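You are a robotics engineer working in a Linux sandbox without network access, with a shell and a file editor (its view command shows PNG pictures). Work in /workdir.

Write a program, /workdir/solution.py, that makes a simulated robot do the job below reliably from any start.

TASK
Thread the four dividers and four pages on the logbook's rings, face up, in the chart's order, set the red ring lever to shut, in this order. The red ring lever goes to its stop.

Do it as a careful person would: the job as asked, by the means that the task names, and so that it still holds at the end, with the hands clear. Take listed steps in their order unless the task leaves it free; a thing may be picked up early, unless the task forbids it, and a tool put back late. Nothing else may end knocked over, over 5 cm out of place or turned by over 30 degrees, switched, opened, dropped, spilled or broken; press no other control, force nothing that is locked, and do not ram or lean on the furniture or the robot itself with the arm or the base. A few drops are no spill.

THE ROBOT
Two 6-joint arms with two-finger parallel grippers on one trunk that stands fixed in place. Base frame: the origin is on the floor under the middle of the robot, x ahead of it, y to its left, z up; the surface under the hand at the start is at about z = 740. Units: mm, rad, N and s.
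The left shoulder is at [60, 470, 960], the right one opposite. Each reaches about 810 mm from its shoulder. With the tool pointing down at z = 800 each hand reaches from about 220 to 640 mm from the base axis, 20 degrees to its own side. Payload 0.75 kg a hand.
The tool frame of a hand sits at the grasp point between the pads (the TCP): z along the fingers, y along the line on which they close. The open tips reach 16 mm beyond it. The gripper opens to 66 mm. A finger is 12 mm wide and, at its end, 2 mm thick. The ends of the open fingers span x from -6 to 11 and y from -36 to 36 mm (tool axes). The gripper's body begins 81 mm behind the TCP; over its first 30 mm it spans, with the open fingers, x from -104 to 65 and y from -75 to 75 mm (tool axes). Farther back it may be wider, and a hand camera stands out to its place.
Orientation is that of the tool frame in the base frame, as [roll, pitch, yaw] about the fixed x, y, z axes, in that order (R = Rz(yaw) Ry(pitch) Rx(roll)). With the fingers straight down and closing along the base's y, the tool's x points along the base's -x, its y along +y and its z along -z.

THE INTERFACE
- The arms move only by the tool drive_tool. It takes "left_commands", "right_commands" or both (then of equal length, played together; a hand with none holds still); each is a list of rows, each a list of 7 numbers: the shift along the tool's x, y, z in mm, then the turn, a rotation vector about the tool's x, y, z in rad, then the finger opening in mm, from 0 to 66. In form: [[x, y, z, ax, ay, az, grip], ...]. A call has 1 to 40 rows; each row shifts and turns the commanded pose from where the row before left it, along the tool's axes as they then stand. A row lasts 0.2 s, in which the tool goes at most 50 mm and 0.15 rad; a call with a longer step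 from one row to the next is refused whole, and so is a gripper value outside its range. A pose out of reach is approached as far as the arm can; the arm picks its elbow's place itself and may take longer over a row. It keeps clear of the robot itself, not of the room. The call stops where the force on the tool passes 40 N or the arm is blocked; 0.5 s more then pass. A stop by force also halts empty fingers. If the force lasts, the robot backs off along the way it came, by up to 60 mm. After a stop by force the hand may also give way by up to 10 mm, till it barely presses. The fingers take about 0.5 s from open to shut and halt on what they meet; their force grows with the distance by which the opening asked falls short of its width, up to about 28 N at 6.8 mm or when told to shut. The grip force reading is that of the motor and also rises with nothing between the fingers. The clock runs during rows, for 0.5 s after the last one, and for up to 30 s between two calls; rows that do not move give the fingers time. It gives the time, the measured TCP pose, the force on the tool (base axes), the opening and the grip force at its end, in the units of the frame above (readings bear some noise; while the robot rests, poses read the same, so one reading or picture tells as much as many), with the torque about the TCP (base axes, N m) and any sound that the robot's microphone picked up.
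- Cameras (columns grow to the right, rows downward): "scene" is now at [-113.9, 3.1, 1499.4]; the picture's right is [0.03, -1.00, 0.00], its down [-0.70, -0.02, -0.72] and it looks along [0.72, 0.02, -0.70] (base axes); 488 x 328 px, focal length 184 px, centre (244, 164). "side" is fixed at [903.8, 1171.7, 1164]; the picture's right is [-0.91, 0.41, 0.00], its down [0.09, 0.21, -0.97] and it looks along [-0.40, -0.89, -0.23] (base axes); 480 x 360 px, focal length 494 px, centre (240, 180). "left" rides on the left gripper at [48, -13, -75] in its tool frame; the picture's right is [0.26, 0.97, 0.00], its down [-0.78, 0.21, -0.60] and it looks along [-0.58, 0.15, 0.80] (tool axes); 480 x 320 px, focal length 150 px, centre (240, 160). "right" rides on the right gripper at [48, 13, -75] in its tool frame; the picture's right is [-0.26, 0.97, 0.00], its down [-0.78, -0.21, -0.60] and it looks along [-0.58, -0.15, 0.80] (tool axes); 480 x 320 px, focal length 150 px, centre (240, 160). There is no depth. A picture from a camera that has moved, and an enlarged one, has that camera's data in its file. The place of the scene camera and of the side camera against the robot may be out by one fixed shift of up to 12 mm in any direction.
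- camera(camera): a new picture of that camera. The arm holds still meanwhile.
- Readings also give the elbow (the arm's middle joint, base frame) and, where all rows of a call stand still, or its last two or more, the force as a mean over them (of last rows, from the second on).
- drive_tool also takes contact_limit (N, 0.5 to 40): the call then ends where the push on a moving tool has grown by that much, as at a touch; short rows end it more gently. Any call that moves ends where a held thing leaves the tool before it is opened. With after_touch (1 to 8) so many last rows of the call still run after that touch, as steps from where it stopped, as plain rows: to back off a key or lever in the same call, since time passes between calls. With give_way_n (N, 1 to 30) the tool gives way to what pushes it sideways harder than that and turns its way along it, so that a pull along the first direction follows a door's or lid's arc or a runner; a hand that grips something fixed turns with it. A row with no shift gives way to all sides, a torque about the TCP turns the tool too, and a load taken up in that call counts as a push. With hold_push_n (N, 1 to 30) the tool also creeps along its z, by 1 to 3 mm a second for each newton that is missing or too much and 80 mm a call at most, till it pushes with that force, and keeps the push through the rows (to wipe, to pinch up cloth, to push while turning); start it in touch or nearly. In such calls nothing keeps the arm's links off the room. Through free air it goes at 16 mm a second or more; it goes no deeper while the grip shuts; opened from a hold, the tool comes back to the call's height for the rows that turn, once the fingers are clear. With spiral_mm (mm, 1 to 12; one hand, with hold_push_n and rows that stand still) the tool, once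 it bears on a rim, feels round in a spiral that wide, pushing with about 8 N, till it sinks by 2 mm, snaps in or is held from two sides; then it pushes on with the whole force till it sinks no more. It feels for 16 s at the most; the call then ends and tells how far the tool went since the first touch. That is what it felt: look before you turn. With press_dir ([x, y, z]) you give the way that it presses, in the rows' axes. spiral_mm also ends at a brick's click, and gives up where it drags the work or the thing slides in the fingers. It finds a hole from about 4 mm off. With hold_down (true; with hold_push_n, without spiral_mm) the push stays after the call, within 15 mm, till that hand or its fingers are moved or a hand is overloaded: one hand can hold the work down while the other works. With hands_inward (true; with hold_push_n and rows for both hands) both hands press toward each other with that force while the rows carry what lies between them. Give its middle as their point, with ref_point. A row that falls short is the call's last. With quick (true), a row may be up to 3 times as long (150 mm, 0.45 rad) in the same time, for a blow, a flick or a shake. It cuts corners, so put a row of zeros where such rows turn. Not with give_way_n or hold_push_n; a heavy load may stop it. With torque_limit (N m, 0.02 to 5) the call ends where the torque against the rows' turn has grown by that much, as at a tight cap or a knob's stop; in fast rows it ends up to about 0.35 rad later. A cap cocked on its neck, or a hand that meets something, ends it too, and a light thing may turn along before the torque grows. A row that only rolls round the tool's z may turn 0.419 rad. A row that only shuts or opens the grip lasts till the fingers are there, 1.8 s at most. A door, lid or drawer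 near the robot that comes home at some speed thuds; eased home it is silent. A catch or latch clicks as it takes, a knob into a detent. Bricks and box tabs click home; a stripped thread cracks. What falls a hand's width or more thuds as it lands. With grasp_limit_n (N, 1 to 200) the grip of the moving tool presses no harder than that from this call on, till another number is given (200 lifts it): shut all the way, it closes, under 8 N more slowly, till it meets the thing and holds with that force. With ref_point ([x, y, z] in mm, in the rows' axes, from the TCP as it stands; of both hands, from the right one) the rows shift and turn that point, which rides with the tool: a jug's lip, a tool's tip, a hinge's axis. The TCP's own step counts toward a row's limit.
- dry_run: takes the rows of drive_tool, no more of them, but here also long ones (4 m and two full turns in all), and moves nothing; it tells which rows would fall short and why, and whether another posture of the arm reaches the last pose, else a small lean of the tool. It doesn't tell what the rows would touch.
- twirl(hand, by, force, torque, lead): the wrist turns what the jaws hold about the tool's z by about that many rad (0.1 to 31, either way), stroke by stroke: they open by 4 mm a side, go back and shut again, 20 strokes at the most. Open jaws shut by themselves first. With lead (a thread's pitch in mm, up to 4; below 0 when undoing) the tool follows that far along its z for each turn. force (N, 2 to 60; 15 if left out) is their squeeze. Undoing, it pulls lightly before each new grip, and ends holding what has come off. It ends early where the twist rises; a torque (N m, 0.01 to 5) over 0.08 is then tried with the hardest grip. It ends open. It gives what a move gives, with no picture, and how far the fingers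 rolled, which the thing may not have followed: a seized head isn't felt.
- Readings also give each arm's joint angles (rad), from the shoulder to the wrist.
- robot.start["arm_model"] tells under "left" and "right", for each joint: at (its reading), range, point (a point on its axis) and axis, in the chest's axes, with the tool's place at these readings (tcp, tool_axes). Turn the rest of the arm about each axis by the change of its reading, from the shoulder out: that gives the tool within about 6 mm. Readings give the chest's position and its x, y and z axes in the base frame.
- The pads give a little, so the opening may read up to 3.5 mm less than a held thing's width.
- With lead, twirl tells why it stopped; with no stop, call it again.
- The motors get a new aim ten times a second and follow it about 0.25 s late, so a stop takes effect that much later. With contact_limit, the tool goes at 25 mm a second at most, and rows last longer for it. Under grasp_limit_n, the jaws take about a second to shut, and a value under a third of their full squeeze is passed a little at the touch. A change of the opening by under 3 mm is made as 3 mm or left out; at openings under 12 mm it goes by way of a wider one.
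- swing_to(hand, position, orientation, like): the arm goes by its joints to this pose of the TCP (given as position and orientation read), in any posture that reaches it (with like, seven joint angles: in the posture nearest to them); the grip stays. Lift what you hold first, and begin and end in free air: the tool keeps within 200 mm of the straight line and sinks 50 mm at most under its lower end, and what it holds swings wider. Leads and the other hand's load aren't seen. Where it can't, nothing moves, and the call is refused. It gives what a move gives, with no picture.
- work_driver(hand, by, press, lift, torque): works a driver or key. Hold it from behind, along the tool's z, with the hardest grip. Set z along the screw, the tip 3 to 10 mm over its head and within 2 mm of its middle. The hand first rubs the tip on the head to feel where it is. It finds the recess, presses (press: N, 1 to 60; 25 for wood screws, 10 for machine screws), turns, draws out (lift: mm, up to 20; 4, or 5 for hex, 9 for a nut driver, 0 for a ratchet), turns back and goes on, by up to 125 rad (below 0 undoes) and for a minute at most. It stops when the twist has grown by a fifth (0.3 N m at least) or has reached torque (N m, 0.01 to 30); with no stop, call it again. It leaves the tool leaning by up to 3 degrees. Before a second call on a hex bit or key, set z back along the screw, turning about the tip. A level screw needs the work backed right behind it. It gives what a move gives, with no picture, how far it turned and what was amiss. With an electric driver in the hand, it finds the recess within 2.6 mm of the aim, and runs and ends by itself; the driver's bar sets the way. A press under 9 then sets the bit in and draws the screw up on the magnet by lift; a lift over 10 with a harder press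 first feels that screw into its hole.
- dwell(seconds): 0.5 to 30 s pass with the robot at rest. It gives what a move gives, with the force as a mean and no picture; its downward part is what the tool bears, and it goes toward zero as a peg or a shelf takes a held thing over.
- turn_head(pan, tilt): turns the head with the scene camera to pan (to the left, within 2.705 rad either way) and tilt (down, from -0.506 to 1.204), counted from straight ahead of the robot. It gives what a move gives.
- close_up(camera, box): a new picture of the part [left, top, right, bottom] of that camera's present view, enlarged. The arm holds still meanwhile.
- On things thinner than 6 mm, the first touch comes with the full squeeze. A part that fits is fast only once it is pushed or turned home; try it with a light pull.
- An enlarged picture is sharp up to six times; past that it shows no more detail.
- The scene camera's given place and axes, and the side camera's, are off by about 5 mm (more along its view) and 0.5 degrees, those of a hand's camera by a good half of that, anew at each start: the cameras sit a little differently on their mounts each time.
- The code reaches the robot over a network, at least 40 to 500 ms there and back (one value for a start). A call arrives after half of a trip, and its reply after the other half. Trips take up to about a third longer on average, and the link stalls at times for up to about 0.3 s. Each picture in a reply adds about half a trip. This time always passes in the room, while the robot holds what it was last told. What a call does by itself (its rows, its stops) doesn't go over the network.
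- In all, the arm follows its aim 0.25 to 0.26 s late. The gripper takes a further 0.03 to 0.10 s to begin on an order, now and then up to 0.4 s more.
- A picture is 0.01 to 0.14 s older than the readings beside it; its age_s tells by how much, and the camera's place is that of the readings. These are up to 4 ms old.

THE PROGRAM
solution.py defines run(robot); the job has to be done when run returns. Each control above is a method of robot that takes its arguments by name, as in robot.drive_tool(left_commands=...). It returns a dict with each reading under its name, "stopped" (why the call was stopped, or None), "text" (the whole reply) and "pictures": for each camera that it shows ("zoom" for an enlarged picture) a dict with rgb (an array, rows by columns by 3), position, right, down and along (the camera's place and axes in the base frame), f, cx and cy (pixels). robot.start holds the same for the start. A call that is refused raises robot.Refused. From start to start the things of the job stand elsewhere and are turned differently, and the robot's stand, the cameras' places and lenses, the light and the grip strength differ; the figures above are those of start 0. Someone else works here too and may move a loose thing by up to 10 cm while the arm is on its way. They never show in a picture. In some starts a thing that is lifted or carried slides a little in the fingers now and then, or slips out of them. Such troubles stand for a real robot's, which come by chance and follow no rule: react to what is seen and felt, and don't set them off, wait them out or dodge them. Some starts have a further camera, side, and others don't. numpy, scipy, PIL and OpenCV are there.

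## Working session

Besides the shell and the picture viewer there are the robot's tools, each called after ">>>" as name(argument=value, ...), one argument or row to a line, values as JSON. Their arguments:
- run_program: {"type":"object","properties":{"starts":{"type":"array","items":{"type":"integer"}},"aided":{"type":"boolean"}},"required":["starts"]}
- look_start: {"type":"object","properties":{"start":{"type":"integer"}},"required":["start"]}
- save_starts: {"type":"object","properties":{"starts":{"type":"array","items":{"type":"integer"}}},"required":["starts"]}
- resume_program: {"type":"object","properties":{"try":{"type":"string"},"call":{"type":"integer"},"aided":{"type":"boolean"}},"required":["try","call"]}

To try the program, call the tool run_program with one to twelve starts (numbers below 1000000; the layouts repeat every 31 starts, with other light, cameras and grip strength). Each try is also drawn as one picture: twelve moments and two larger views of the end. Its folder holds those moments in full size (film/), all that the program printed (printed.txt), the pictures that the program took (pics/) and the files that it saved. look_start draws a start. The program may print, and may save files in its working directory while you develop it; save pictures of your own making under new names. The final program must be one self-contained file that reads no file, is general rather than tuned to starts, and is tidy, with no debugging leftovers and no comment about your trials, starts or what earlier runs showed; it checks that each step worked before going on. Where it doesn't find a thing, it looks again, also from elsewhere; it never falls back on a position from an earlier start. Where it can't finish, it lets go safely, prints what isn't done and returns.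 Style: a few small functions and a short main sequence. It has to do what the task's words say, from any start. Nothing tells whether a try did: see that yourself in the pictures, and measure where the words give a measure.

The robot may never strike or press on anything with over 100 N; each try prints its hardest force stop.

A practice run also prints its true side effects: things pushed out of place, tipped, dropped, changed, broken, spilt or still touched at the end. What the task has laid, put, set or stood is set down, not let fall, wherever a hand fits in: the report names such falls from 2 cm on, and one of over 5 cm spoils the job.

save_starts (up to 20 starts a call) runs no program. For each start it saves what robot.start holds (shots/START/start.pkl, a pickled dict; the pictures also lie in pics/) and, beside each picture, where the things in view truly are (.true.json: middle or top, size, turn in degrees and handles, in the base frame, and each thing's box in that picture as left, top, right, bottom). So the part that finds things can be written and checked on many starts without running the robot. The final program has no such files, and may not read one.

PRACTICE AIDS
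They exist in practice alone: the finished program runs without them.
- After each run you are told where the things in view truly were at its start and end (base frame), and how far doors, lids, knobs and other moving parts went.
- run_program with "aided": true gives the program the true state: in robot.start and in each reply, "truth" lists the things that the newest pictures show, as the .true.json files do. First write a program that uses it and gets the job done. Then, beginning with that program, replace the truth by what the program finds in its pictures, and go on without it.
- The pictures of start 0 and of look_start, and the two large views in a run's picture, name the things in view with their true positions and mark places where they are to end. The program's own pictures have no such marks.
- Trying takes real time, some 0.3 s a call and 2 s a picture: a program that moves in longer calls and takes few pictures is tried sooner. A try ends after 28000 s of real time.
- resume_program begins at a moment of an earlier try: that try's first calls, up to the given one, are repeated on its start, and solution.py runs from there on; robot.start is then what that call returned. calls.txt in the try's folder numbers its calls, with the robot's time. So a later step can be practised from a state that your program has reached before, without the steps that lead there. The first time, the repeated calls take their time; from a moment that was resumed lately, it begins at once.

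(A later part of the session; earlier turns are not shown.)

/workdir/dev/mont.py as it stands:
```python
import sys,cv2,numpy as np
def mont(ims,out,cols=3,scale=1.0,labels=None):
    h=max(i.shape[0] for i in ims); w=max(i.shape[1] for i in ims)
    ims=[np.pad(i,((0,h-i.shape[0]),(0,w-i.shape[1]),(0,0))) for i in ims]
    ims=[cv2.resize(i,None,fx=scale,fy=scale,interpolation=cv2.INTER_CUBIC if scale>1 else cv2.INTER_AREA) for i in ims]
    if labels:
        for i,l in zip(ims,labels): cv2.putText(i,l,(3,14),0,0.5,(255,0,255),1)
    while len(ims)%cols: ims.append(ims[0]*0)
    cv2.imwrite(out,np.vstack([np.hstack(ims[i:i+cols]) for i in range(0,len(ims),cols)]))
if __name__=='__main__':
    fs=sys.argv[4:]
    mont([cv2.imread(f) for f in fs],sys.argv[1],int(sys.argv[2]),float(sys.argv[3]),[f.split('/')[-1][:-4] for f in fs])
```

>>> run_program(
  starts=[0,21,26],
  aided=true,
)

```text
start 0: the program ran to its end; ended at 86 s after 67 calls; force stops 0; side effects: none; picture: runs/068_start0/film.png
truly, at the start (base frame, mm): blue divider middle [500.0, 218.0, 786.0], turned -88.0 degrees; shut down page middle [330.0, -304.0, 762.0], its own corners [[244.0, -254.0, 761.0], [244.0, -362.0, 762.0], [415.0, -362.0, 762.0], [415.0, -254.0, 762.0]], 100% lying open; green divider middle [505.0, -462.0, 786.0], turned -82.0 degrees; cameras page middle [330.0, 386.0, 762.0], its own corners [[245.0, 436.0, 761.0], [245.0, 328.0, 761.0], [416.0, 328.0, 762.0], [416.0, 436.0, 762.0]], 100% lying open; yellow divider middle [518.0, 390.0, 786.0], turned -90.0 degrees; batteries page middle [330.0, -438.0, 762.0], its own corners [[244.0, -388.0, 761.0], [244.0, -496.0, 761.0], [415.0, -496.0, 762.0], [415.0, -388.0, 762.0]], 100% lying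 open; red divider middle [506.0, -278.0, 786.0], turned -83.0 degrees; start up page middle [330.0, 252.0, 762.0], its own corners [[245.0, 302.0, 761.0], [245.0, 194.0, 761.0], [416.0, 194.0, 762.0], [416.0, 302.0, 762.0]], 100% lying open; logbook binder middle [457.0, -108.0, 756.0], turned -90.0 degrees; red ring lever middle [371.0, -43.0, 751.0], turned to 45.0 degrees (shut 0.0, open 45.0); logbook ring bow middle [457.0, -31.0, 774.0], turned to 45.0 degrees (shut 0.0, open 45.0); logbook front cover middle [458.0, 98.0, 741.0], turned to -0.0 degrees (shut 90.0, open 0.0); logbook spine middle [458.0, -5.0, 741.0], turned to -0.0 degrees (shut 90.0, open 0.0); filing chart middle [750.0, 4.0, 873.0], turned -98.0 degrees
truly, at the end (base frame, mm): blue divider middle [500.0, 218.0, 786.0], turned -88.0 degrees; shut down page middle [330.0, -304.0, 762.0], its own corners [[244.0, -254.0, 761.0], [244.0, -362.0, 762.0], [415.0, -362.0, 762.0], [415.0, -254.0, 762.0]], 100% lying open; green divider middle [505.0, -462.0, 786.0], turned -82.0 degrees; cameras page middle [330.0, 386.0, 762.0], its own corners [[245.0, 436.0, 761.0], [245.0, 328.0, 761.0], [416.0, 328.0, 762.0], [416.0, 436.0, 762.0]], 100% lying open; yellow divider middle [518.0, 390.0, 786.0], turned -90.0 degrees; batteries page middle [330.0, -438.0, 762.0], its own corners [[244.0, -388.0, 761.0], [244.0, -496.0, 761.0], [415.0, -496.0, 762.0], [415.0, -388.0, 762.0]], 100% lying open; red divider middle [506.0, -278.0, 786.0], turned -83.0 degrees; start up page middle [330.0, 252.0, 762.0], its own corners [[245.0, 302.0, 761.0], [245.0, 194.0, 761.0], [416.0, 194.0, 762.0], [416.0, 302.0, 762.0]], 100% lying open; logbook binder middle [456.0, -106.0, 756.0], turned -90.0 degrees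; red ring lever middle [378.0, -43.0, 761.0], turned to -0.0 degrees (shut 0.0, open 45.0); box file middle [755.0, -550.0, 920.0], turned -90.0 degrees
truly, parts that move: red ring lever turns from 0 (shut) to 45 (open) degrees: 45 at the start, -0 to 45 on the way, -0 at the end; logbook ring bow turns from 0 (shut) to 45 (open) degrees: 45 at the start, -0 to 45 on the way, -0 at the end; logbook front cover turns from 90 (shut) to 0 (open) degrees: -0 at the start, -0 to -0 on the way, -0 at the end; logbook spine turns from 90 (shut) to 0 (open) degrees: -0 at the start, -0 to -0 on the way, -0 at the end

start 21: the program ran to its end; ended at 96 s after 70 calls; force stops 0; side effects: none; picture: runs/068_start21/film.png
truly, at the start (base frame, mm): blue divider middle [558.0, 231.0, 786.0], turned -86.0 degrees; shut down page middle [380.0, -304.0, 762.0], its own corners [[294.0, -254.0, 761.0], [294.0, -362.0, 762.0], [465.0, -362.0, 762.0], [465.0, -254.0, 762.0]], 100% lying open; green divider middle [555.0, -461.0, 786.0], turned -85.0 degrees; cameras page middle [380.0, 386.0, 762.0], its own corners [[295.0, 436.0, 761.0], [295.0, 328.0, 761.0], [466.0, 328.0, 762.0], [466.0, 436.0, 762.0]], 100% lying open; yellow divider middle [545.0, 391.0, 786.0], turned -95.0 degrees; batteries page middle [380.0, -438.0, 762.0], its own corners [[294.0, -388.0, 761.0], [294.0, -496.0, 761.0], [465.0, -496.0, 762.0], [465.0, -388.0, 762.0]], 100% lying open; red divider middle [568.0, -300.0, 786.0], turned -90.0 degrees; start up page middle [380.0, 252.0, 762.0], its own corners [[295.0, 302.0, 761.0], [295.0, 194.0, 761.0], [466.0, 194.0, 762.0], [466.0, 302.0, 762.0]], 100% lying open; logbook binder middle [426.0, -118.0, 756.0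], turned -81.0 degrees; red ring lever middle [330.0, -69.0, 751.0], turned to 45.0 degrees (shut 0.0, open 45.0); logbook ring bow middle [413.0, -42.0, 774.0], turned to 45.0 degrees (shut 0.0, open 45.0); logbook front cover middle [393.0, 85.0, 741.0], turned to -0.0 degrees (shut 90.0, open 0.0); logbook spine middle [409.0, -16.0, 741.0], turned to -0.0 degrees (shut 90.0, open 0.0)
truly, at the end (base frame, mm): blue divider middle [558.0, 231.0, 786.0], turned -86.0 degrees; shut down page middle [380.0, -304.0, 762.0], its own corners [[294.0, -254.0, 761.0], [294.0, -362.0, 762.0], [465.0, -362.0, 762.0], [465.0, -254.0, 762.0]], 100% lying open; green divider middle [555.0, -461.0, 786.0], turned -85.0 degrees; cameras page middle [380.0, 386.0, 762.0], its own corners [[295.0, 436.0, 761.0], [295.0, 328.0, 761.0], [466.0, 328.0, 762.0], [466.0, 436.0, 762.0]], 100% lying open; yellow divider middle [545.0, 391.0, 786.0], turned -95.0 degrees; batteries page middle [380.0, -438.0, 762.0], its own corners [[294.0, -388.0, 761.0], [294.0, -496.0, 761.0], [465.0, -496.0, 762.0], [465.0, -388.0, 762.0]], 100% lying open; red divider middle [568.0, -300.0, 786.0], turned -90.0 degrees; start up page middle [380.0, 252.0, 762.0], its own corners [[295.0, 302.0, 761.0], [295.0, 194.0, 761.0], [466.0, 194.0, 762.0], [466.0, 302.0, 762.0]], 100% lying open; logbook binder middle [427.0, -116.0, 756.0], turned -80.0 degrees; red ring lever middle [339.0, -66.0, 761.0], turned to -0.0 degrees (shut 0.0, open 45.0)
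truly, parts that move: red ring lever turns from 0 (shut) to 45 (open) degrees: 45 at the start, -0 to 45 on the way, -0 at the end; logbook ring bow turns from 0 (shut) to 45 (open) degrees: 45 at the start, -0 to 45 on the way, -0 at the end; logbook front cover turns from 90 (shut) to 0 (open) degrees: -0 at the start, -0 to -0 on the way, -0 at the end; logbook spine turns from 90 (shut) to 0 (open) degrees: -0 at the start, -0 to -0 on the way, -0 at the end

start 26: the program ran to its end; ended at 136 s after 97 calls; force stops 0; side effects: none; picture: runs/068_start26/film.png
truly, at the start (base frame, mm): blue divider middle [554.0, 263.0, 786.0], turned -91.0 degrees; shut down page middle [380.0, -254.0, 762.0], its own corners [[295.0, -204.0, 761.0], [294.0, -312.0, 762.0], [465.0, -312.0, 762.0], [465.0, -204.0, 762.0]], 100% lying open; green divider middle [555.0, -408.0, 786.0], turned -85.0 degrees; cameras page middle [380.0, 436.0, 762.0], its own corners [[295.0, 486.0, 761.0], [295.0, 378.0, 761.0], [465.0, 378.0, 762.0], [465.0, 486.0, 762.0]], 100% lying open; yellow divider middle [541.0, 449.0, 786.0], turned -86.0 degrees; batteries page middle [380.0, -388.0, 762.0], its own corners [[295.0, -338.0, 761.0], [295.0, -446.0, 761.0], [465.0, -446.0, 762.0], [465.0, -338.0, 762.0]], 100% lying open; red divider middle [568.0, -250.0, 786.0], turned -90.0 degrees; start up page middle [380.0, 302.0, 762.0], its own corners [[295.0, 352.0, 761.0], [295.0, 244.0, 761.0], [465.0, 244.0, 762.0], [465.0, 352.0, 762.0]], 100% lying open; logbook binder middle [510.0, -69.0, 756.0], turned -107.0 degrees; red ring lever middle [445.0, 18.0, 751.0], turned to 45.0 degrees (shut 0.0, open 45.0); logbook ring bow middle [532.0, 5.0,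 774.0], turned to 45.0 degrees (shut 0.0, open 45.0); logbook spine middle [540.0, 30.0, 741.0], turned to -0.0 degrees (shut 90.0, open 0.0); logbook front cover middle [570.0, 128.0, 741.0], turned to -0.0 degrees (shut 90.0, open 0.0)
truly, at the end (base frame, mm): blue divider middle [554.0, 263.0, 786.0], turned -91.0 degrees; shut down page middle [380.0, -254.0, 762.0], its own corners [[295.0, -204.0, 761.0], [294.0, -312.0, 762.0], [465.0, -312.0, 762.0], [465.0, -204.0, 762.0]], 100% lying open; green divider middle [555.0, -408.0, 786.0], turned -85.0 degrees; cameras page middle [380.0, 436.0, 762.0], its own corners [[295.0, 486.0, 761.0], [295.0, 378.0, 761.0], [465.0, 378.0, 762.0], [465.0, 486.0, 762.0]], 100% lying open; yellow divider middle [541.0, 449.0, 786.0], turned -86.0 degrees; batteries page middle [380.0, -388.0, 762.0], its own corners [[295.0, -338.0, 761.0], [295.0, -446.0, 761.0], [465.0, -446.0, 762.0], [465.0, -338.0, 762.0]], 100% lying open; red divider middle [568.0, -250.0, 786.0], turned -90.0 degrees; start up page middle [380.0, 302.0, 762.0], its own corners [[295.0, 352.0, 761.0], [295.0, 244.0, 761.0], [465.0, 244.0, 762.0], [465.0, 352.0, 762.0]], 100% lying open; logbook binder middle [508.0, -67.0, 756.0], turned -105.0 degrees; red ring lever middle [449.0, 15.0, 761.0], turned to -0.0 degrees (shut 0.0, open 45.0)
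truly, parts that move: red ring lever turns from 0 (shut) to 45 (open) degrees: 45 at the start, -0 to 45 on the way, -0 at the end; logbook ring bow turns from 0 (shut) to 45 (open) degrees: 45 at the start, -0 to 45 on the way, -0 at the end; logbook spine turns from 90 (shut) to 0 (open) degrees: -0 at the start, -0 to -0 on the way, -0 at the end; logbook front cover turns from 90 (shut) to 0 (open) degrees: -0 at the start, -0 to -0 on the way, -0 at the end
A step was broken off, because a way is out of the right arm's reach
```

```bash
cd /workdir && export OPENBLAS_NUM_THREADS=1; for s in 0 21 26; do awk '$1>22' runs/068_start$s/dbg.txt | cut -c1-140 | grep -v "check\|red" | head -13; echo; done; d=runs/068_start0/pics; python3 dev/mont.py /tmp/a.png 3 1 $(ls $d/*zoom.png | tail -8 | head -6)
```

```text
24 lever [-129.4 -376.2  285.8] [ 3.9 -0.6  1.5] L [-133.   546.3  283.2] [5.5 0.5 2.8] 45.0 [386.0, -43.0, 746.0] -90.0
26 lever pitch 44 0
29 fix left [ 1.2 13.1 -4.3  0.8 -1.8 -0.3] 1.9 157 161
34 lever [-129.4 -376.2  285.8] [ 3.9 -0.6  1.5] L [12.2 63.7  2.1] [-6.1  6.6 10.4] 45.0 [389.0, -47.0, 746.0] -90.0
36 fix right [-4.6 -2.2 -0.3  0.7 -1.   2.2] 0.9 118 142
38 fix right [-1.1  1.   1.4  0.4  0.2 -0.1] 1.2 159 163
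38 target 0.98 [-0.  0.  0.]
43 lever [-107.4   32.7   11.1] [ 0.6  1.3 -1.3] L [12.2 63.7  2.1] [-6.1  6.6 10.4] 45.0 [390.0, -48.0, 746.0] -91.0
47 lever [-98.8  32.9   4.3] [-1.7 -2.3 -0.2] L [12.2 63.7  2.1] [-6.1  6.6 10.4] 45.0 [390.0, -48.0, 746.0] -91.0
51 lever [-90.4  32.5   2.7] [-0.2  1.1  0.1] L [12.2 63.7  2.1] [-6.1  6.6 10.4] 45.0 [391.0, -48.0, 746.0] -91.0
57 lever [-88.   32.5   8.3] [ 0.5  1.  -3. ] L [12.2 63.7  2.1] [-6.1  6.6 10.4] 35.2 [391.0, -48.0, 746.0] -91.0
61 lever [-81.8  33.5  22.3] [ 1.5  3.9 -1. ] L [12.2 63.7  2.1] [-6.1  6.6 10.4] -0.0 [391.0, -48.0, 746.0] -91.0

24 lever [-134.8 -347.8  285. ] [ 5.6 -0.8  1.3] L [ 12.3 563.9 284.5] [4.7 0.  1.1] 45.0 [345.0, -66.0, 746.0] -81.0
26 lever pitch 56 30
29 fix left [ 6.2 -7.2 -0.3  0.9  1.8  1. ] 0.7 168 172
34 lever [-134.8 -347.8  285. ] [ 5.6 -0.8  1.3] L [11.6 62.5  4.2] [-5.6  5.8 12.1] 45.0 [349.0, -71.0, 746.0] -81.0
36 fix right [-15.7   3.9  -5.1   0.9  -0.1  -5.8] 1.4 154 168
38 fix right [-0.8  1.4 -0.  -0.  -0.  -0. ] 0.7 163 183
38 target 0.89 [0. 0. 0.]
42 lever [-107.7   31.9   12.2] [-0.9 -1.7  0.3] L [11.6 62.5  4.2] [-5.6  5.8 12.1] 45.0 [350.0, -72.0, 746.0] -81.0
48 lever [-98.8  33.4   4.7] [-0.2  0.  -0.5] L [11.6 62.5  4.2] [-5.6  5.8 12.1] 45.0 [350.0, -72.0, 746.0] -81.0
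53 lever [-90.5  33.5   3.5] [-1.2 -1.2 -0.7] L [11.6 62.5  4.2] [-5.6  5.8 12.1] 41.4 [351.0, -71.0, 746.0] -81.0
59 lever [-86.5  34.1  14. ] [-0.3  0.6 -0.7] L [11.6 62.5  4.2] [-5.6  5.8 12.1] -0.0 [351.0, -71.0, 746.0] -81.0
64 lever [-83.3  32.4  22.2] [-0.8 -1.4  0.4] L [11.6 62.5  4.2] [-5.6  5.8 12.1] -0.0 [351.0, -71.0, 746.0] -81.0

24 lever [ -48.6 -445.1  284.3] [4.7 0.8 1.5] L [-329.6  433.2  282.8] [4.2 0.5 1.7] 45.0 [461.0, 13.0, 746.0] -107.0
26 lever pitch 52 0
29 fix left [-3.2 -2.4  4.7  0.1  0.   0.6] 0.3 147 152
34 lever [ -48.6 -445.1  284.3] [4.7 0.8 1.5] L [14.2 62.9  3.3] [-5.6  4.1  8.7] 45.0 [461.0, 13.0, 746.0] -107.0
36 fix right [ 5.8  0.8 -5.7  0.2  0.1 -2.1] 0.8 130 154
38 fix right [-0.2  0.9  0.7  0.1  0.  -0. ] 0.4 141 147
38 target 0.96 [-0. -0.  0.]
38 TROUBLE a way is out of the right arm's reach
49 lever pitch 44 10
52 fix left [-0.4 -0.3 -0.2  0.1 -0.1  0. ] 0.2 161 164
57 lever [ -49.9 -445.7  283.4] [ 3.9 -0.7  1.5] L [13.9 66.7  2.7] [-8.3  7.4 18.2] 45.0 [462.0, 7.0, 746.0] -107.0
59 fix right [-6.8  3.9 -6.5  0.2 -0.4 -0.3] 2.4 150 171
61 fix right [-0.4  0.7 -0.2 -0.   0.2 -0. ] 0.8 168 185
```

View /tmp/a.png

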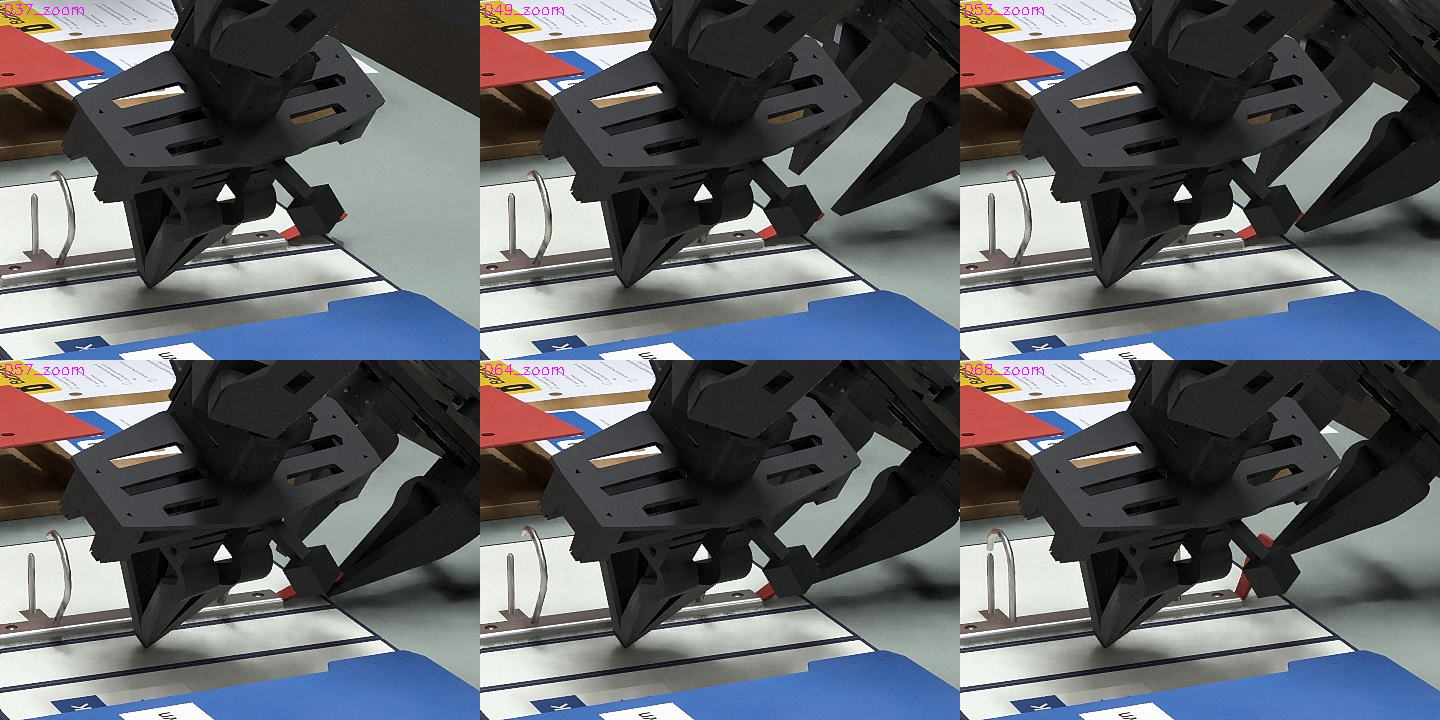

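```bash
cd /workdir && cat src/e_job.py
```

```text
# ---------------------------------------------------------------- the job

HANGING = frame((360, 24, 935), turn([0, np.pi / 2, 0]))  # hung upright, even a page stays flat
RELEASE = 30  # the opening at which a sheet is let go
# The holes' way onto the posts, as (to the left, up) from their tips. A page is hooked on
# and drawn back a little, because it would buckle if it were pushed.
STROKE = {"divider": [(0, 6), (0, -21)], "page": [(3.7, 2.6), (-3, -3.7), (-4.5, -16)]}
LEVER_WAY = [(-108, 12), (-100, 4), (-91, 3), (-88, 12), (-83, 22)]  # x and z in the binder's frame
PRESS = 15


def raised(pose, height):
    return frame((0, 0, height)) @ pose


def backed(pose, distance):
    return pose @ frame((0, 0, -distance))


def side_grip(arm, kind, x, depth, z=0, heading=90, pitch=0, roll=0):
    """A grip on the edge of a sheet that faces this arm, in the sheet's frame."""
    if arm.side == "left":
        return tool_at((x, LEFT_EDGE[kind] - depth, z), -heading, pitch, 180 - roll)
    return tool_at((x, depth - 98, z), heading, pitch, roll)


def park(arm):
    arm.opening = 66
    arm.swing(tool_at((330, 470 * arm.sign, 1030), 0, 90, -90))


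class Job:
    def __init__(self, robot):
        self.left, self.right = Arm(robot, "left"), Arm(robot, "right")
        self.scene, self.failures = Scene(robot), (Trouble, robot.Refused)
        self.places, self.blocks, self.order, self.tried = self.scene.places, [], [], []
        self.sheet, self.pile = None, 0  # the sheet in hand, and how many are filed, each 1 mm high

    def look_around(self):
        """Find everything, and read the order off the chart."""
        for arm in (self.left, self.right):
            arm.jaws(0)
            arm.empty_width = arm.width
            debug("empty", arm.width)
            park(arm)
        self.scene.survey()
        self.blocks = [box for colour in COLOURS for box in rack_boxes(self.places["page", colour])]
        self.order = self.scene.read_chart()

    def obstacles(self, but=None):
        """What a hand has to keep clear of; the overhanging edge of a page gives a little."""
        lying = [sheet_box(kind, raised(pose, -4 * (kind == "page")))
                 for (kind, colour), pose in self.places.items() if (kind, colour) not in (BINDER, but)]
        return FURNITURE + self.blocks + lying

    def choose_grip(self, arm, thing):
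        """The pinch on the sheet's overhanging corner that leaves most room, and its opening."""
        kind, sheet = thing[0], self.places[thing]
        corner = put(sheet @ side_grip(arm, kind, -85.5, 0), TIP)
        others = [box for box in self.obstacles(thing) if gap_to([corner], [box]) < 200]
        shapes = {opening: hand_points(arm.sign, opening) for opening in (26, 34, 42)}

        def rate(angles, inset, depth, sink, opening):
            grip = sheet @ side_grip(arm, kind, inset - 85.5, depth, -sink, *angles)
            fingers, body = (put(grip, points) for points in shapes[opening])
            room = min(9, 2 * gap_to(fingers, [sheet_box(kind, sheet)]), gap_to(fingers, others),
                       gap_to(np.r_[body, body - 25 * grip[:3, 2]], others) - 7)
            bite = (put(grip, TIP) - corner) @ grip[:3, 2]
            rating = room + .3 * inset + .7 * min(bite, 15 if kind == "page" else 13) + 8 * abs(grip[2, 1])
            return rating * (room > 2), angles, grip, opening

        details = list(product((8, 12), (12, 15, 18), (1, 4), shapes))
        choices = [max((rate(angles, *detail) for detail in details), key=itemgetter(0))
                   for angles in product(range(30, 91, 12), range(36, 61, 8), (0, 15, 30))]
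        choices.sort(key=lambda choice: 3 * self.tried.count((thing, choice[1])) - choice[0])
        for rating, angles, grip, opening in choices:
            astray = frame((-8, 0, -15)) @ grip
            if rating and arm.reaches(raised(backed(grip, 30), 70), backed(astray, 35), astray):
                debug("grip", thing, angles, opening, round(rating, 1))
                self.tried.append((thing, angles))
                return grip, opening
        raise Trouble("there is no room to take hold of it")

    def pick(self, thing):
        """Lift the sheet by a corner."""
        place = self.scene.locate(thing)
        arm = self.left if place[1, 3] > 0 else self.right
        grip, opening = self.choose_grip(arm, thing)
        arm.swing(raised(backed(grip, 30), 70))
        fix_hand(arm, self.scene)
        arm.opening = opening
        arm.go(raised(backed(grip, 30), 8))
        view = fix_hand(arm, self.scene)
        if not view or not lies_at(view, thing, place):
            raise Trouble("it is not where it was seen")
        for lower, back in ((5, 24), (4, 10), (0, 0)):  # the lower finger has to pass under the edge
            arm.settle(grip @ frame((0, lower * arm.sign, -back)), 1.5)
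        if span(arm.pose, grip) > 5:
            raise Trouble("the fingers do not get round its corner")
        pick_snap(self, arm, thing)  # debug
        if thing[0] == "page":  # lift the corner first, so that the slanting pinch does not crease it
            arm.jaws(8)
            pick_snap(self, arm, thing)  # debug
            arm.glide(raised(grip, 7) @ frame((0, -9 * arm.sign, 0)), pace=6)
            pick_snap(self, arm, thing)  # debug
        arm.jaws(0)
        pick_snap(self, arm, thing)  # debug
        if not arm.holds:
            raise Trouble("the fingers missed it")
        self.sheet = HeldSheet(thing, arm, self.places.pop(thing))
        arm.go(raised(grip, 40), frame((40, -30 * arm.sign, 1000 - place[2, 3])) @ grip, pace=20)

    def hand_over(self):
        """Pass the sheet to the other hand. That takes it near its foot, where there is most
        room beside the binder, but a page has to be threaded by the middle of its edge."""
        sheet, giver = self.sheet, self.sheet.arm
        taker = self.right if giver is self.left else self.left
        grip = side_grip(taker, sheet.thing[0], 0 if taker is self.right and sheet.thing[0] == "page" else -60, 20)
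        taker.opening = 56
        sheet.flatten()
        giver.swing(sheet.tool_for(HANGING))
        taker.swing(backed(HANGING @ grip, 65))
        fix_hand(giver, self.scene, sheet)
        fix_hand(taker, self.scene, sheet)
        sheet.locate(self.scene)
        if span(sheet.pose(), HANGING) > 30 and giver.reaches(sheet.tool_for(HANGING)):
            giver.go(sheet.tool_for(HANGING), pace=12)
            sheet.locate(self.scene)
        place = sheet.pose()
        taker.go(backed(place @ grip, 35), place @ grip, pace=15)
        taker.settle(place @ grip, 2, 2)
        taker.jaws(0)
        debug("width", giver.width, taker.width)
        if not taker.holds:
            raise Trouble("the other hand missed it")
        self.sheet = HeldSheet(sheet.thing, taker, place)
        giver.jaws(50)
        giver.go(backed(giver.pose, 60))

    def room_at(self, pose):
        """How far the open right hand would be from anything but the binder."""
        return gap_to(put(pose, np.concatenate(hand_points(self.right.sign, RELEASE))), self.obstacles())

    def first_clear(self, ways, room):
        """The first of these lists of poses that the right hand reaches with this room to spare."""
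        for poses in ways:
            if all(self.room_at(pose) > room and self.right.is_near(pose) for pose in poses):
                debug("pitch", round(-np.degrees(np.arcsin(poses[0][2, 2]))))
                return poses
        raise Trouble("there is no room for the hand beside the binder")

    def watch_posts(self):
        """Put the left hand's camera where it sees the posts from the side, past its own fingers."""
        binder = self.places[BINDER]
        for distance, slope, heading in ((190, 45, 0), (200, 38, 15), (230, 33, 20), (270, 30, 25), (330, 28, 25)):
            eye = POSTS.mean(0) + distance * np.array([0, np.cos(np.radians(slope)), np.sin(np.radians(slope))])
            pose = binder @ tool_at(eye, heading - 90, slope + 10, -90) @ frame(TIP - self.left.mount[:3, 3])
            if self.left.reaches(pose):
                debug("watch", distance)
                self.left.opening = 66
                return self.left.swing(pose)
        raise Trouble("the left hand cannot get a view of the posts")

    def bring_to_posts(self):
        arm, sheet, binder = self.right, self.sheet, self.places[BINDER]
        above = binder @ tool_at((0, -5, 72), 90, 28, 0) @ frame(-sheet.drooping()[:3, 3])
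        arm.swing(raised(backed(above, 60), 40))
        self.watch_posts()
        if apart(binder, self.scene.locate(BINDER)) > 8:
            raise Trouble("the binder has been moved")
        fix_hand(self.left, self.scene, sheet)
        arm.go(above)
        sheet.held = sheet.drooping()
        fix_hand(arm, self.scene, sheet)

    def holes(self):
        """Where the sheet's holes are from the posts' tips, in the binder's axes."""
        holes = self.sheet.find_holes(self.scene, self.left)
        debug("holes", (put(inv(self.places[BINDER]), holes) - POSTS).ravel())
        return put(inv(self.places[BINDER]), holes) - POSTS

    def aligned(self, holes, spot, tilt=0):
        """The right hand's pose that brings these holes to a spot of the stroke."""
        binder, holes = self.places[BINDER], POSTS + holes
        turning = turn([-tilt, 0, 0]) @ swivel(holes[1] - holes[0], (1, 0, 0))
        move = frame(POSTS.mean(0) + (0, *spot), turning) @ frame(-holes.mean(0))
        return binder @ move @ inv(binder) @ self.right.pose

    def are_on(self, holes, depth):
        return self.sheet.seen_well and holes[:, 2].max() < -depth and abs(holes[:, :2]).max() < 3.8

    def stroke(self, first, *rest, depth):
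        """Line the holes up and put them over the posts. Tells whether both are on by that depth."""
        holes = self.holes()
        for _ in range(5):
            if (holes[:, 1:] < (-4, 2)).all(1).any():  # its edge is caught behind a post
                return False
            self.right.settle(self.aligned(holes, first), .8)
            holes = self.holes()
            if (abs(holes - (0, *first)) < (1.2, 1.3, 2)).all():
                break
        way = [self.aligned(holes, spot) for spot in rest]
        way[-1] = raised(way[-1], max(0, 7 - self.room_at(way[-1])))
        for _ in range(4):
            self.right.glide(*way)
            holes = self.holes()
            debug("HOLES", self.sheet.thing, _, holes.ravel(), round(rest[-1][1], 1))
            if self.are_on(holes, depth):
                return True
            way = [self.aligned(holes * (1, 1, 0), (-1, -2))]  # draws on a page that rests on the tips
            if self.sheet.thing[0] == "divider" or holes[:, 1].min() < -3.8 or self.room_at(*way) < 7:
                break
        return False

    def stays_on(self):
        """Loosen the pinch, so that the page springs back, and pinch it again if it has come off."""
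        self.right.jaws(12)
        holes = self.holes()
        debug("LOOSE", holes.ravel(), self.sheet.seen_well)
        if self.are_on(holes, 5):
            return True
        self.right.jaws(0)
        return False

    def thread(self):
        """Hold the sheet as flat as the room allows, and try the stroke from above."""
        sheet, kind, start = self.sheet, self.sheet.thing[0], self.right.pose
        first, *_, last = spots = STROKE[kind]
        for shortfall in (4, 5, 6, 8):
            holes, hanging_free = self.holes(), (sheet.held, sheet.bend)
            low, = self.first_clear(([self.aligned(holes, last, tilt)] for tilt in np.arange(-.25, .35, .015)), 13)
            above = frame(self.places[BINDER][:3, 1:3] @ np.subtract(first, last)) @ raised(low, 12)
            self.right.go(raised(above, 20), pace=10)
            self.right.glide(above, pace=5)
            if kind == "divider":  # its stiff edge has to end just above the pile, so as not to drop on it
                depth = POSTS[0, 2] - self.pile - 1 + LEFT_EDGE[kind] * low[2, 2]
                if self.stroke(first, (0, -depth), depth=depth - shortfall):
                    return
            elif self.stroke(*spots, depth=4.5) and self.stays_on():
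                return
            self.right.glide(above, pace=5)
            self.right.go(start, pace=10)
            sheet.held, sheet.bend = hanging_free
        raise Trouble("its holes do not go onto the posts")

    def lay_down(self):
        """Let the threaded sheet's free edge down on the lower finger, and draw that out."""
        edge = -108 if self.sheet.thing == TAB_AT_FOOT else -98
        start, ends = (0, (0, -30, -60)) if self.sheet.thing[0] == "page" else (-60, (-60,))
        poses = self.first_clear(
            ([raised(self.places[BINDER], self.pile) @ tool_at(tip, heading, pitch, 0) @ frame((0, RELEASE / 2, 0))
              for tip in (((start + x) / 2, edge + 13, z / 2 + 22), (x, edge + 5, z), (x, edge - 14, z))]
             for z, x, heading, pitch in product(range(13, 55, 5), ends, (90, 70, 50), range(30, 61, 3))), 10)
        debug("lay", put(inv(self.places[BINDER]) @ poses[1], TIP - (0, RELEASE / 2, 0)) - (0, 0, self.pile))
        self.right.jaws(RELEASE)
        self.sheet = None
        self.right.glide(*poses, pace=7)
        self.right.go(raised(poses[-1], 50), raised(backed(poses[-1], 30), 110))

    def file(self, thing):
        if not self.sheet:
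            self.pick(thing)
        self.hand_over()
        if self.sheet.arm is self.left:
            self.hand_over()
        self.bring_to_posts()
        self.thread()
        self.lay_down()
        park(self.left)
        park(self.right)

    def is_filed(self, thing):
        if self.sheet:
            return False
        binder = self.scene.locate(BINDER)
        pose = self.scene.check(thing, raised(binder, self.pile + 1), 0)[0]  # a wavy page's edges fit badly
        return pose is not None and apart(pose, binder) < 7

    def hold_down(self, binder):
        """Press on the binder's spine with the left hand, or the lever would lift it."""
        for heading, pitch in product((-70, -85, -55), (55, 65, 45)):
            spot = binder @ tool_at((10, 68, 0), heading, pitch, -90)
            if self.left.reaches(raised(spot, 80), raised(spot, -20)):
                self.left.opening = 0
                self.left.swing(raised(spot, 80))
                fix_hand(self.left, self.scene)
                self.left.go(raised(spot, 15))
                return self.left.go(raised(spot, -PRESS), pace=5)
        raise Trouble("the binder is out of the left hand's reach")

    def lever_way(self, binder):
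        """Poses in which the right hand's lower finger goes under the lever's end, then pushes it up."""
        for heading, pitch in product((0, 10, 20, 30), range(44, 61, 4)):
            way = [binder @ tool_at((x, 33, z), heading, pitch, 180) @ frame((0, -RELEASE / 2, 0)) for x, z in LEVER_WAY]
            if self.room_at(raised(way[0], 8)) > 10 and self.right.reaches(raised(way[0], 70), *way, raised(way[-1], 70)):
                debug("lever pitch", pitch, heading)
                return way
        raise Trouble("the lever is out of reach")

    def shut_rings(self):
        binder, arm = self.scene.locate(BINDER), self.right
        way = self.lever_way(binder)
        self.hold_down(binder)
        lever_snap(self, None)
        arm.opening = RELEASE
        arm.swing(raised(way[0], 70))
        fix_hand(arm, self.scene)
        arm.go(raised(way[0], 25))
        view = fix_hand(arm, self.scene)
        if not view or not lies_at(view, BINDER, binder):
            raise Trouble("the binder is not where it was seen")
        for pose in way:
            arm.settle(pose, 1.5, pace=2)
            lever_snap(self, pose)
        for arm in (self.right, self.left):
            arm.go(backed(arm.pose, 15), raised(backed(arm.pose, 15), 70), pace=10)
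            park(arm)

    def rings_are_shut(self):
        """The shut lever stands up, so there is no red where the open one's end lies."""
        end = put(self.scene.locate(BINDER), grid((-98, -93, 3), (29, 35, 3), (11, 11, 1)))
        view = self.scene.view(end[0], 6)
        debug("red", sample(coloured(view, "red"), view.pixel(end)[None]).mean())
        return sample(coloured(view, "red"), view.pixel(end)[None]).mean() < .2

    def draw_back(self):
        """Get the hands clear after a step has failed; a sheet that is still held stays so."""
        if self.sheet and not self.sheet.arm.holds:
            self.sheet = None
        holder = self.sheet and self.sheet.arm
        for arm in sorted((self.left, self.right), key=lambda arm: arm is holder):
            arm.doubt += np.diag(arm.SPREAD / 8) ** 2
            with suppress(*self.failures):
                if arm is not holder and arm.opening == 0:
                    arm.jaws(RELEASE)
                clear = raised(arm.pose, 40) if arm is holder else backed(arm.pose, 40)
                arm.go(clear, raised(clear, max(0, 950 - clear[2, 3])), pace=15)
            with suppress(*self.failures):
                if arm is holder:
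                    arm.swing(self.sheet.tool_for(HANGING))
                else:
                    park(arm)
                arm.anchor()

    def free_spot(self):
        """A pose in which the held sheet's far edge just rests on the table, clear of everything else."""
        arm = self.sheet.arm
        self.sheet.flatten()
        hand, edges = np.concatenate(hand_points(arm.sign, RELEASE)), put(inv(arm.pose), self.sheet.outline())
        boxes = self.obstacles() + [rings_box(self.places[BINDER])]
        for pitch, x, y in product((15, 20, 25, 35, 45), (340, 410), range(-300, 251, 25)):
            spot = tool_at((x, y, 0), -90 * arm.sign, pitch, 90 + 90 * arm.sign)
            spot = raised(spot, TABLE + self.pile + 5 - put(spot, edges)[:, 2].min())
            room = min(gap_to(put(spot, edges), boxes), gap_to(put(spot, hand), boxes) - 15)
            if room > 2 and arm.reaches(raised(spot, 140), spot):
                return spot
        raise Trouble("there is no free spot")

    def put_aside(self):
        """Set down a sheet that cannot be filed."""
        with suppress(*self.failures):
            spot = self.free_spot()
            self.sheet.arm.swing(raised(spot, 140))
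            self.sheet.arm.go(spot, pace=10)
            self.sheet = None
        self.draw_back()

    def give_up(self, trouble):
        if self.sheet:
            self.put_aside()
        undone = [f"the {colour} {kind}" for kind, colour in (self.order or SHEETS)[self.pile:]]
        print(f"Stopped, because {trouble}. Not done:", ", ".join(undone + ["the ring lever."]))

    def report(self):
        if self.is_filed(self.order[-1]):
            print("All eight sheets are on the rings, and the rings are shut.")
        else:
            print("The rings are shut, but the sheets no longer lie flat in the binder.")

    def achieve(self, action, done, tries=5):
        """Try the action till it is seen to be done."""
        for _ in range(tries):
            try:
                action()
            except self.failures as trouble:
                print("A step was broken off, because", trouble)
                debug("TROUBLE", trouble)
                self.draw_back()
            if done():
                return
        raise Trouble("a step failed again and again")


def run(robot):
    job = Job(robot)
    try:
        job.achieve(job.look_around, lambda: job.order)
        for thing in job.order:
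            job.achieve(lambda: job.file(thing), lambda: job.is_filed(thing))
            job.pile += 1
        job.achieve(job.shut_rings, job.rings_are_shut)
        job.report()
    except job.failures as trouble:
        job.give_up(trouble)
```

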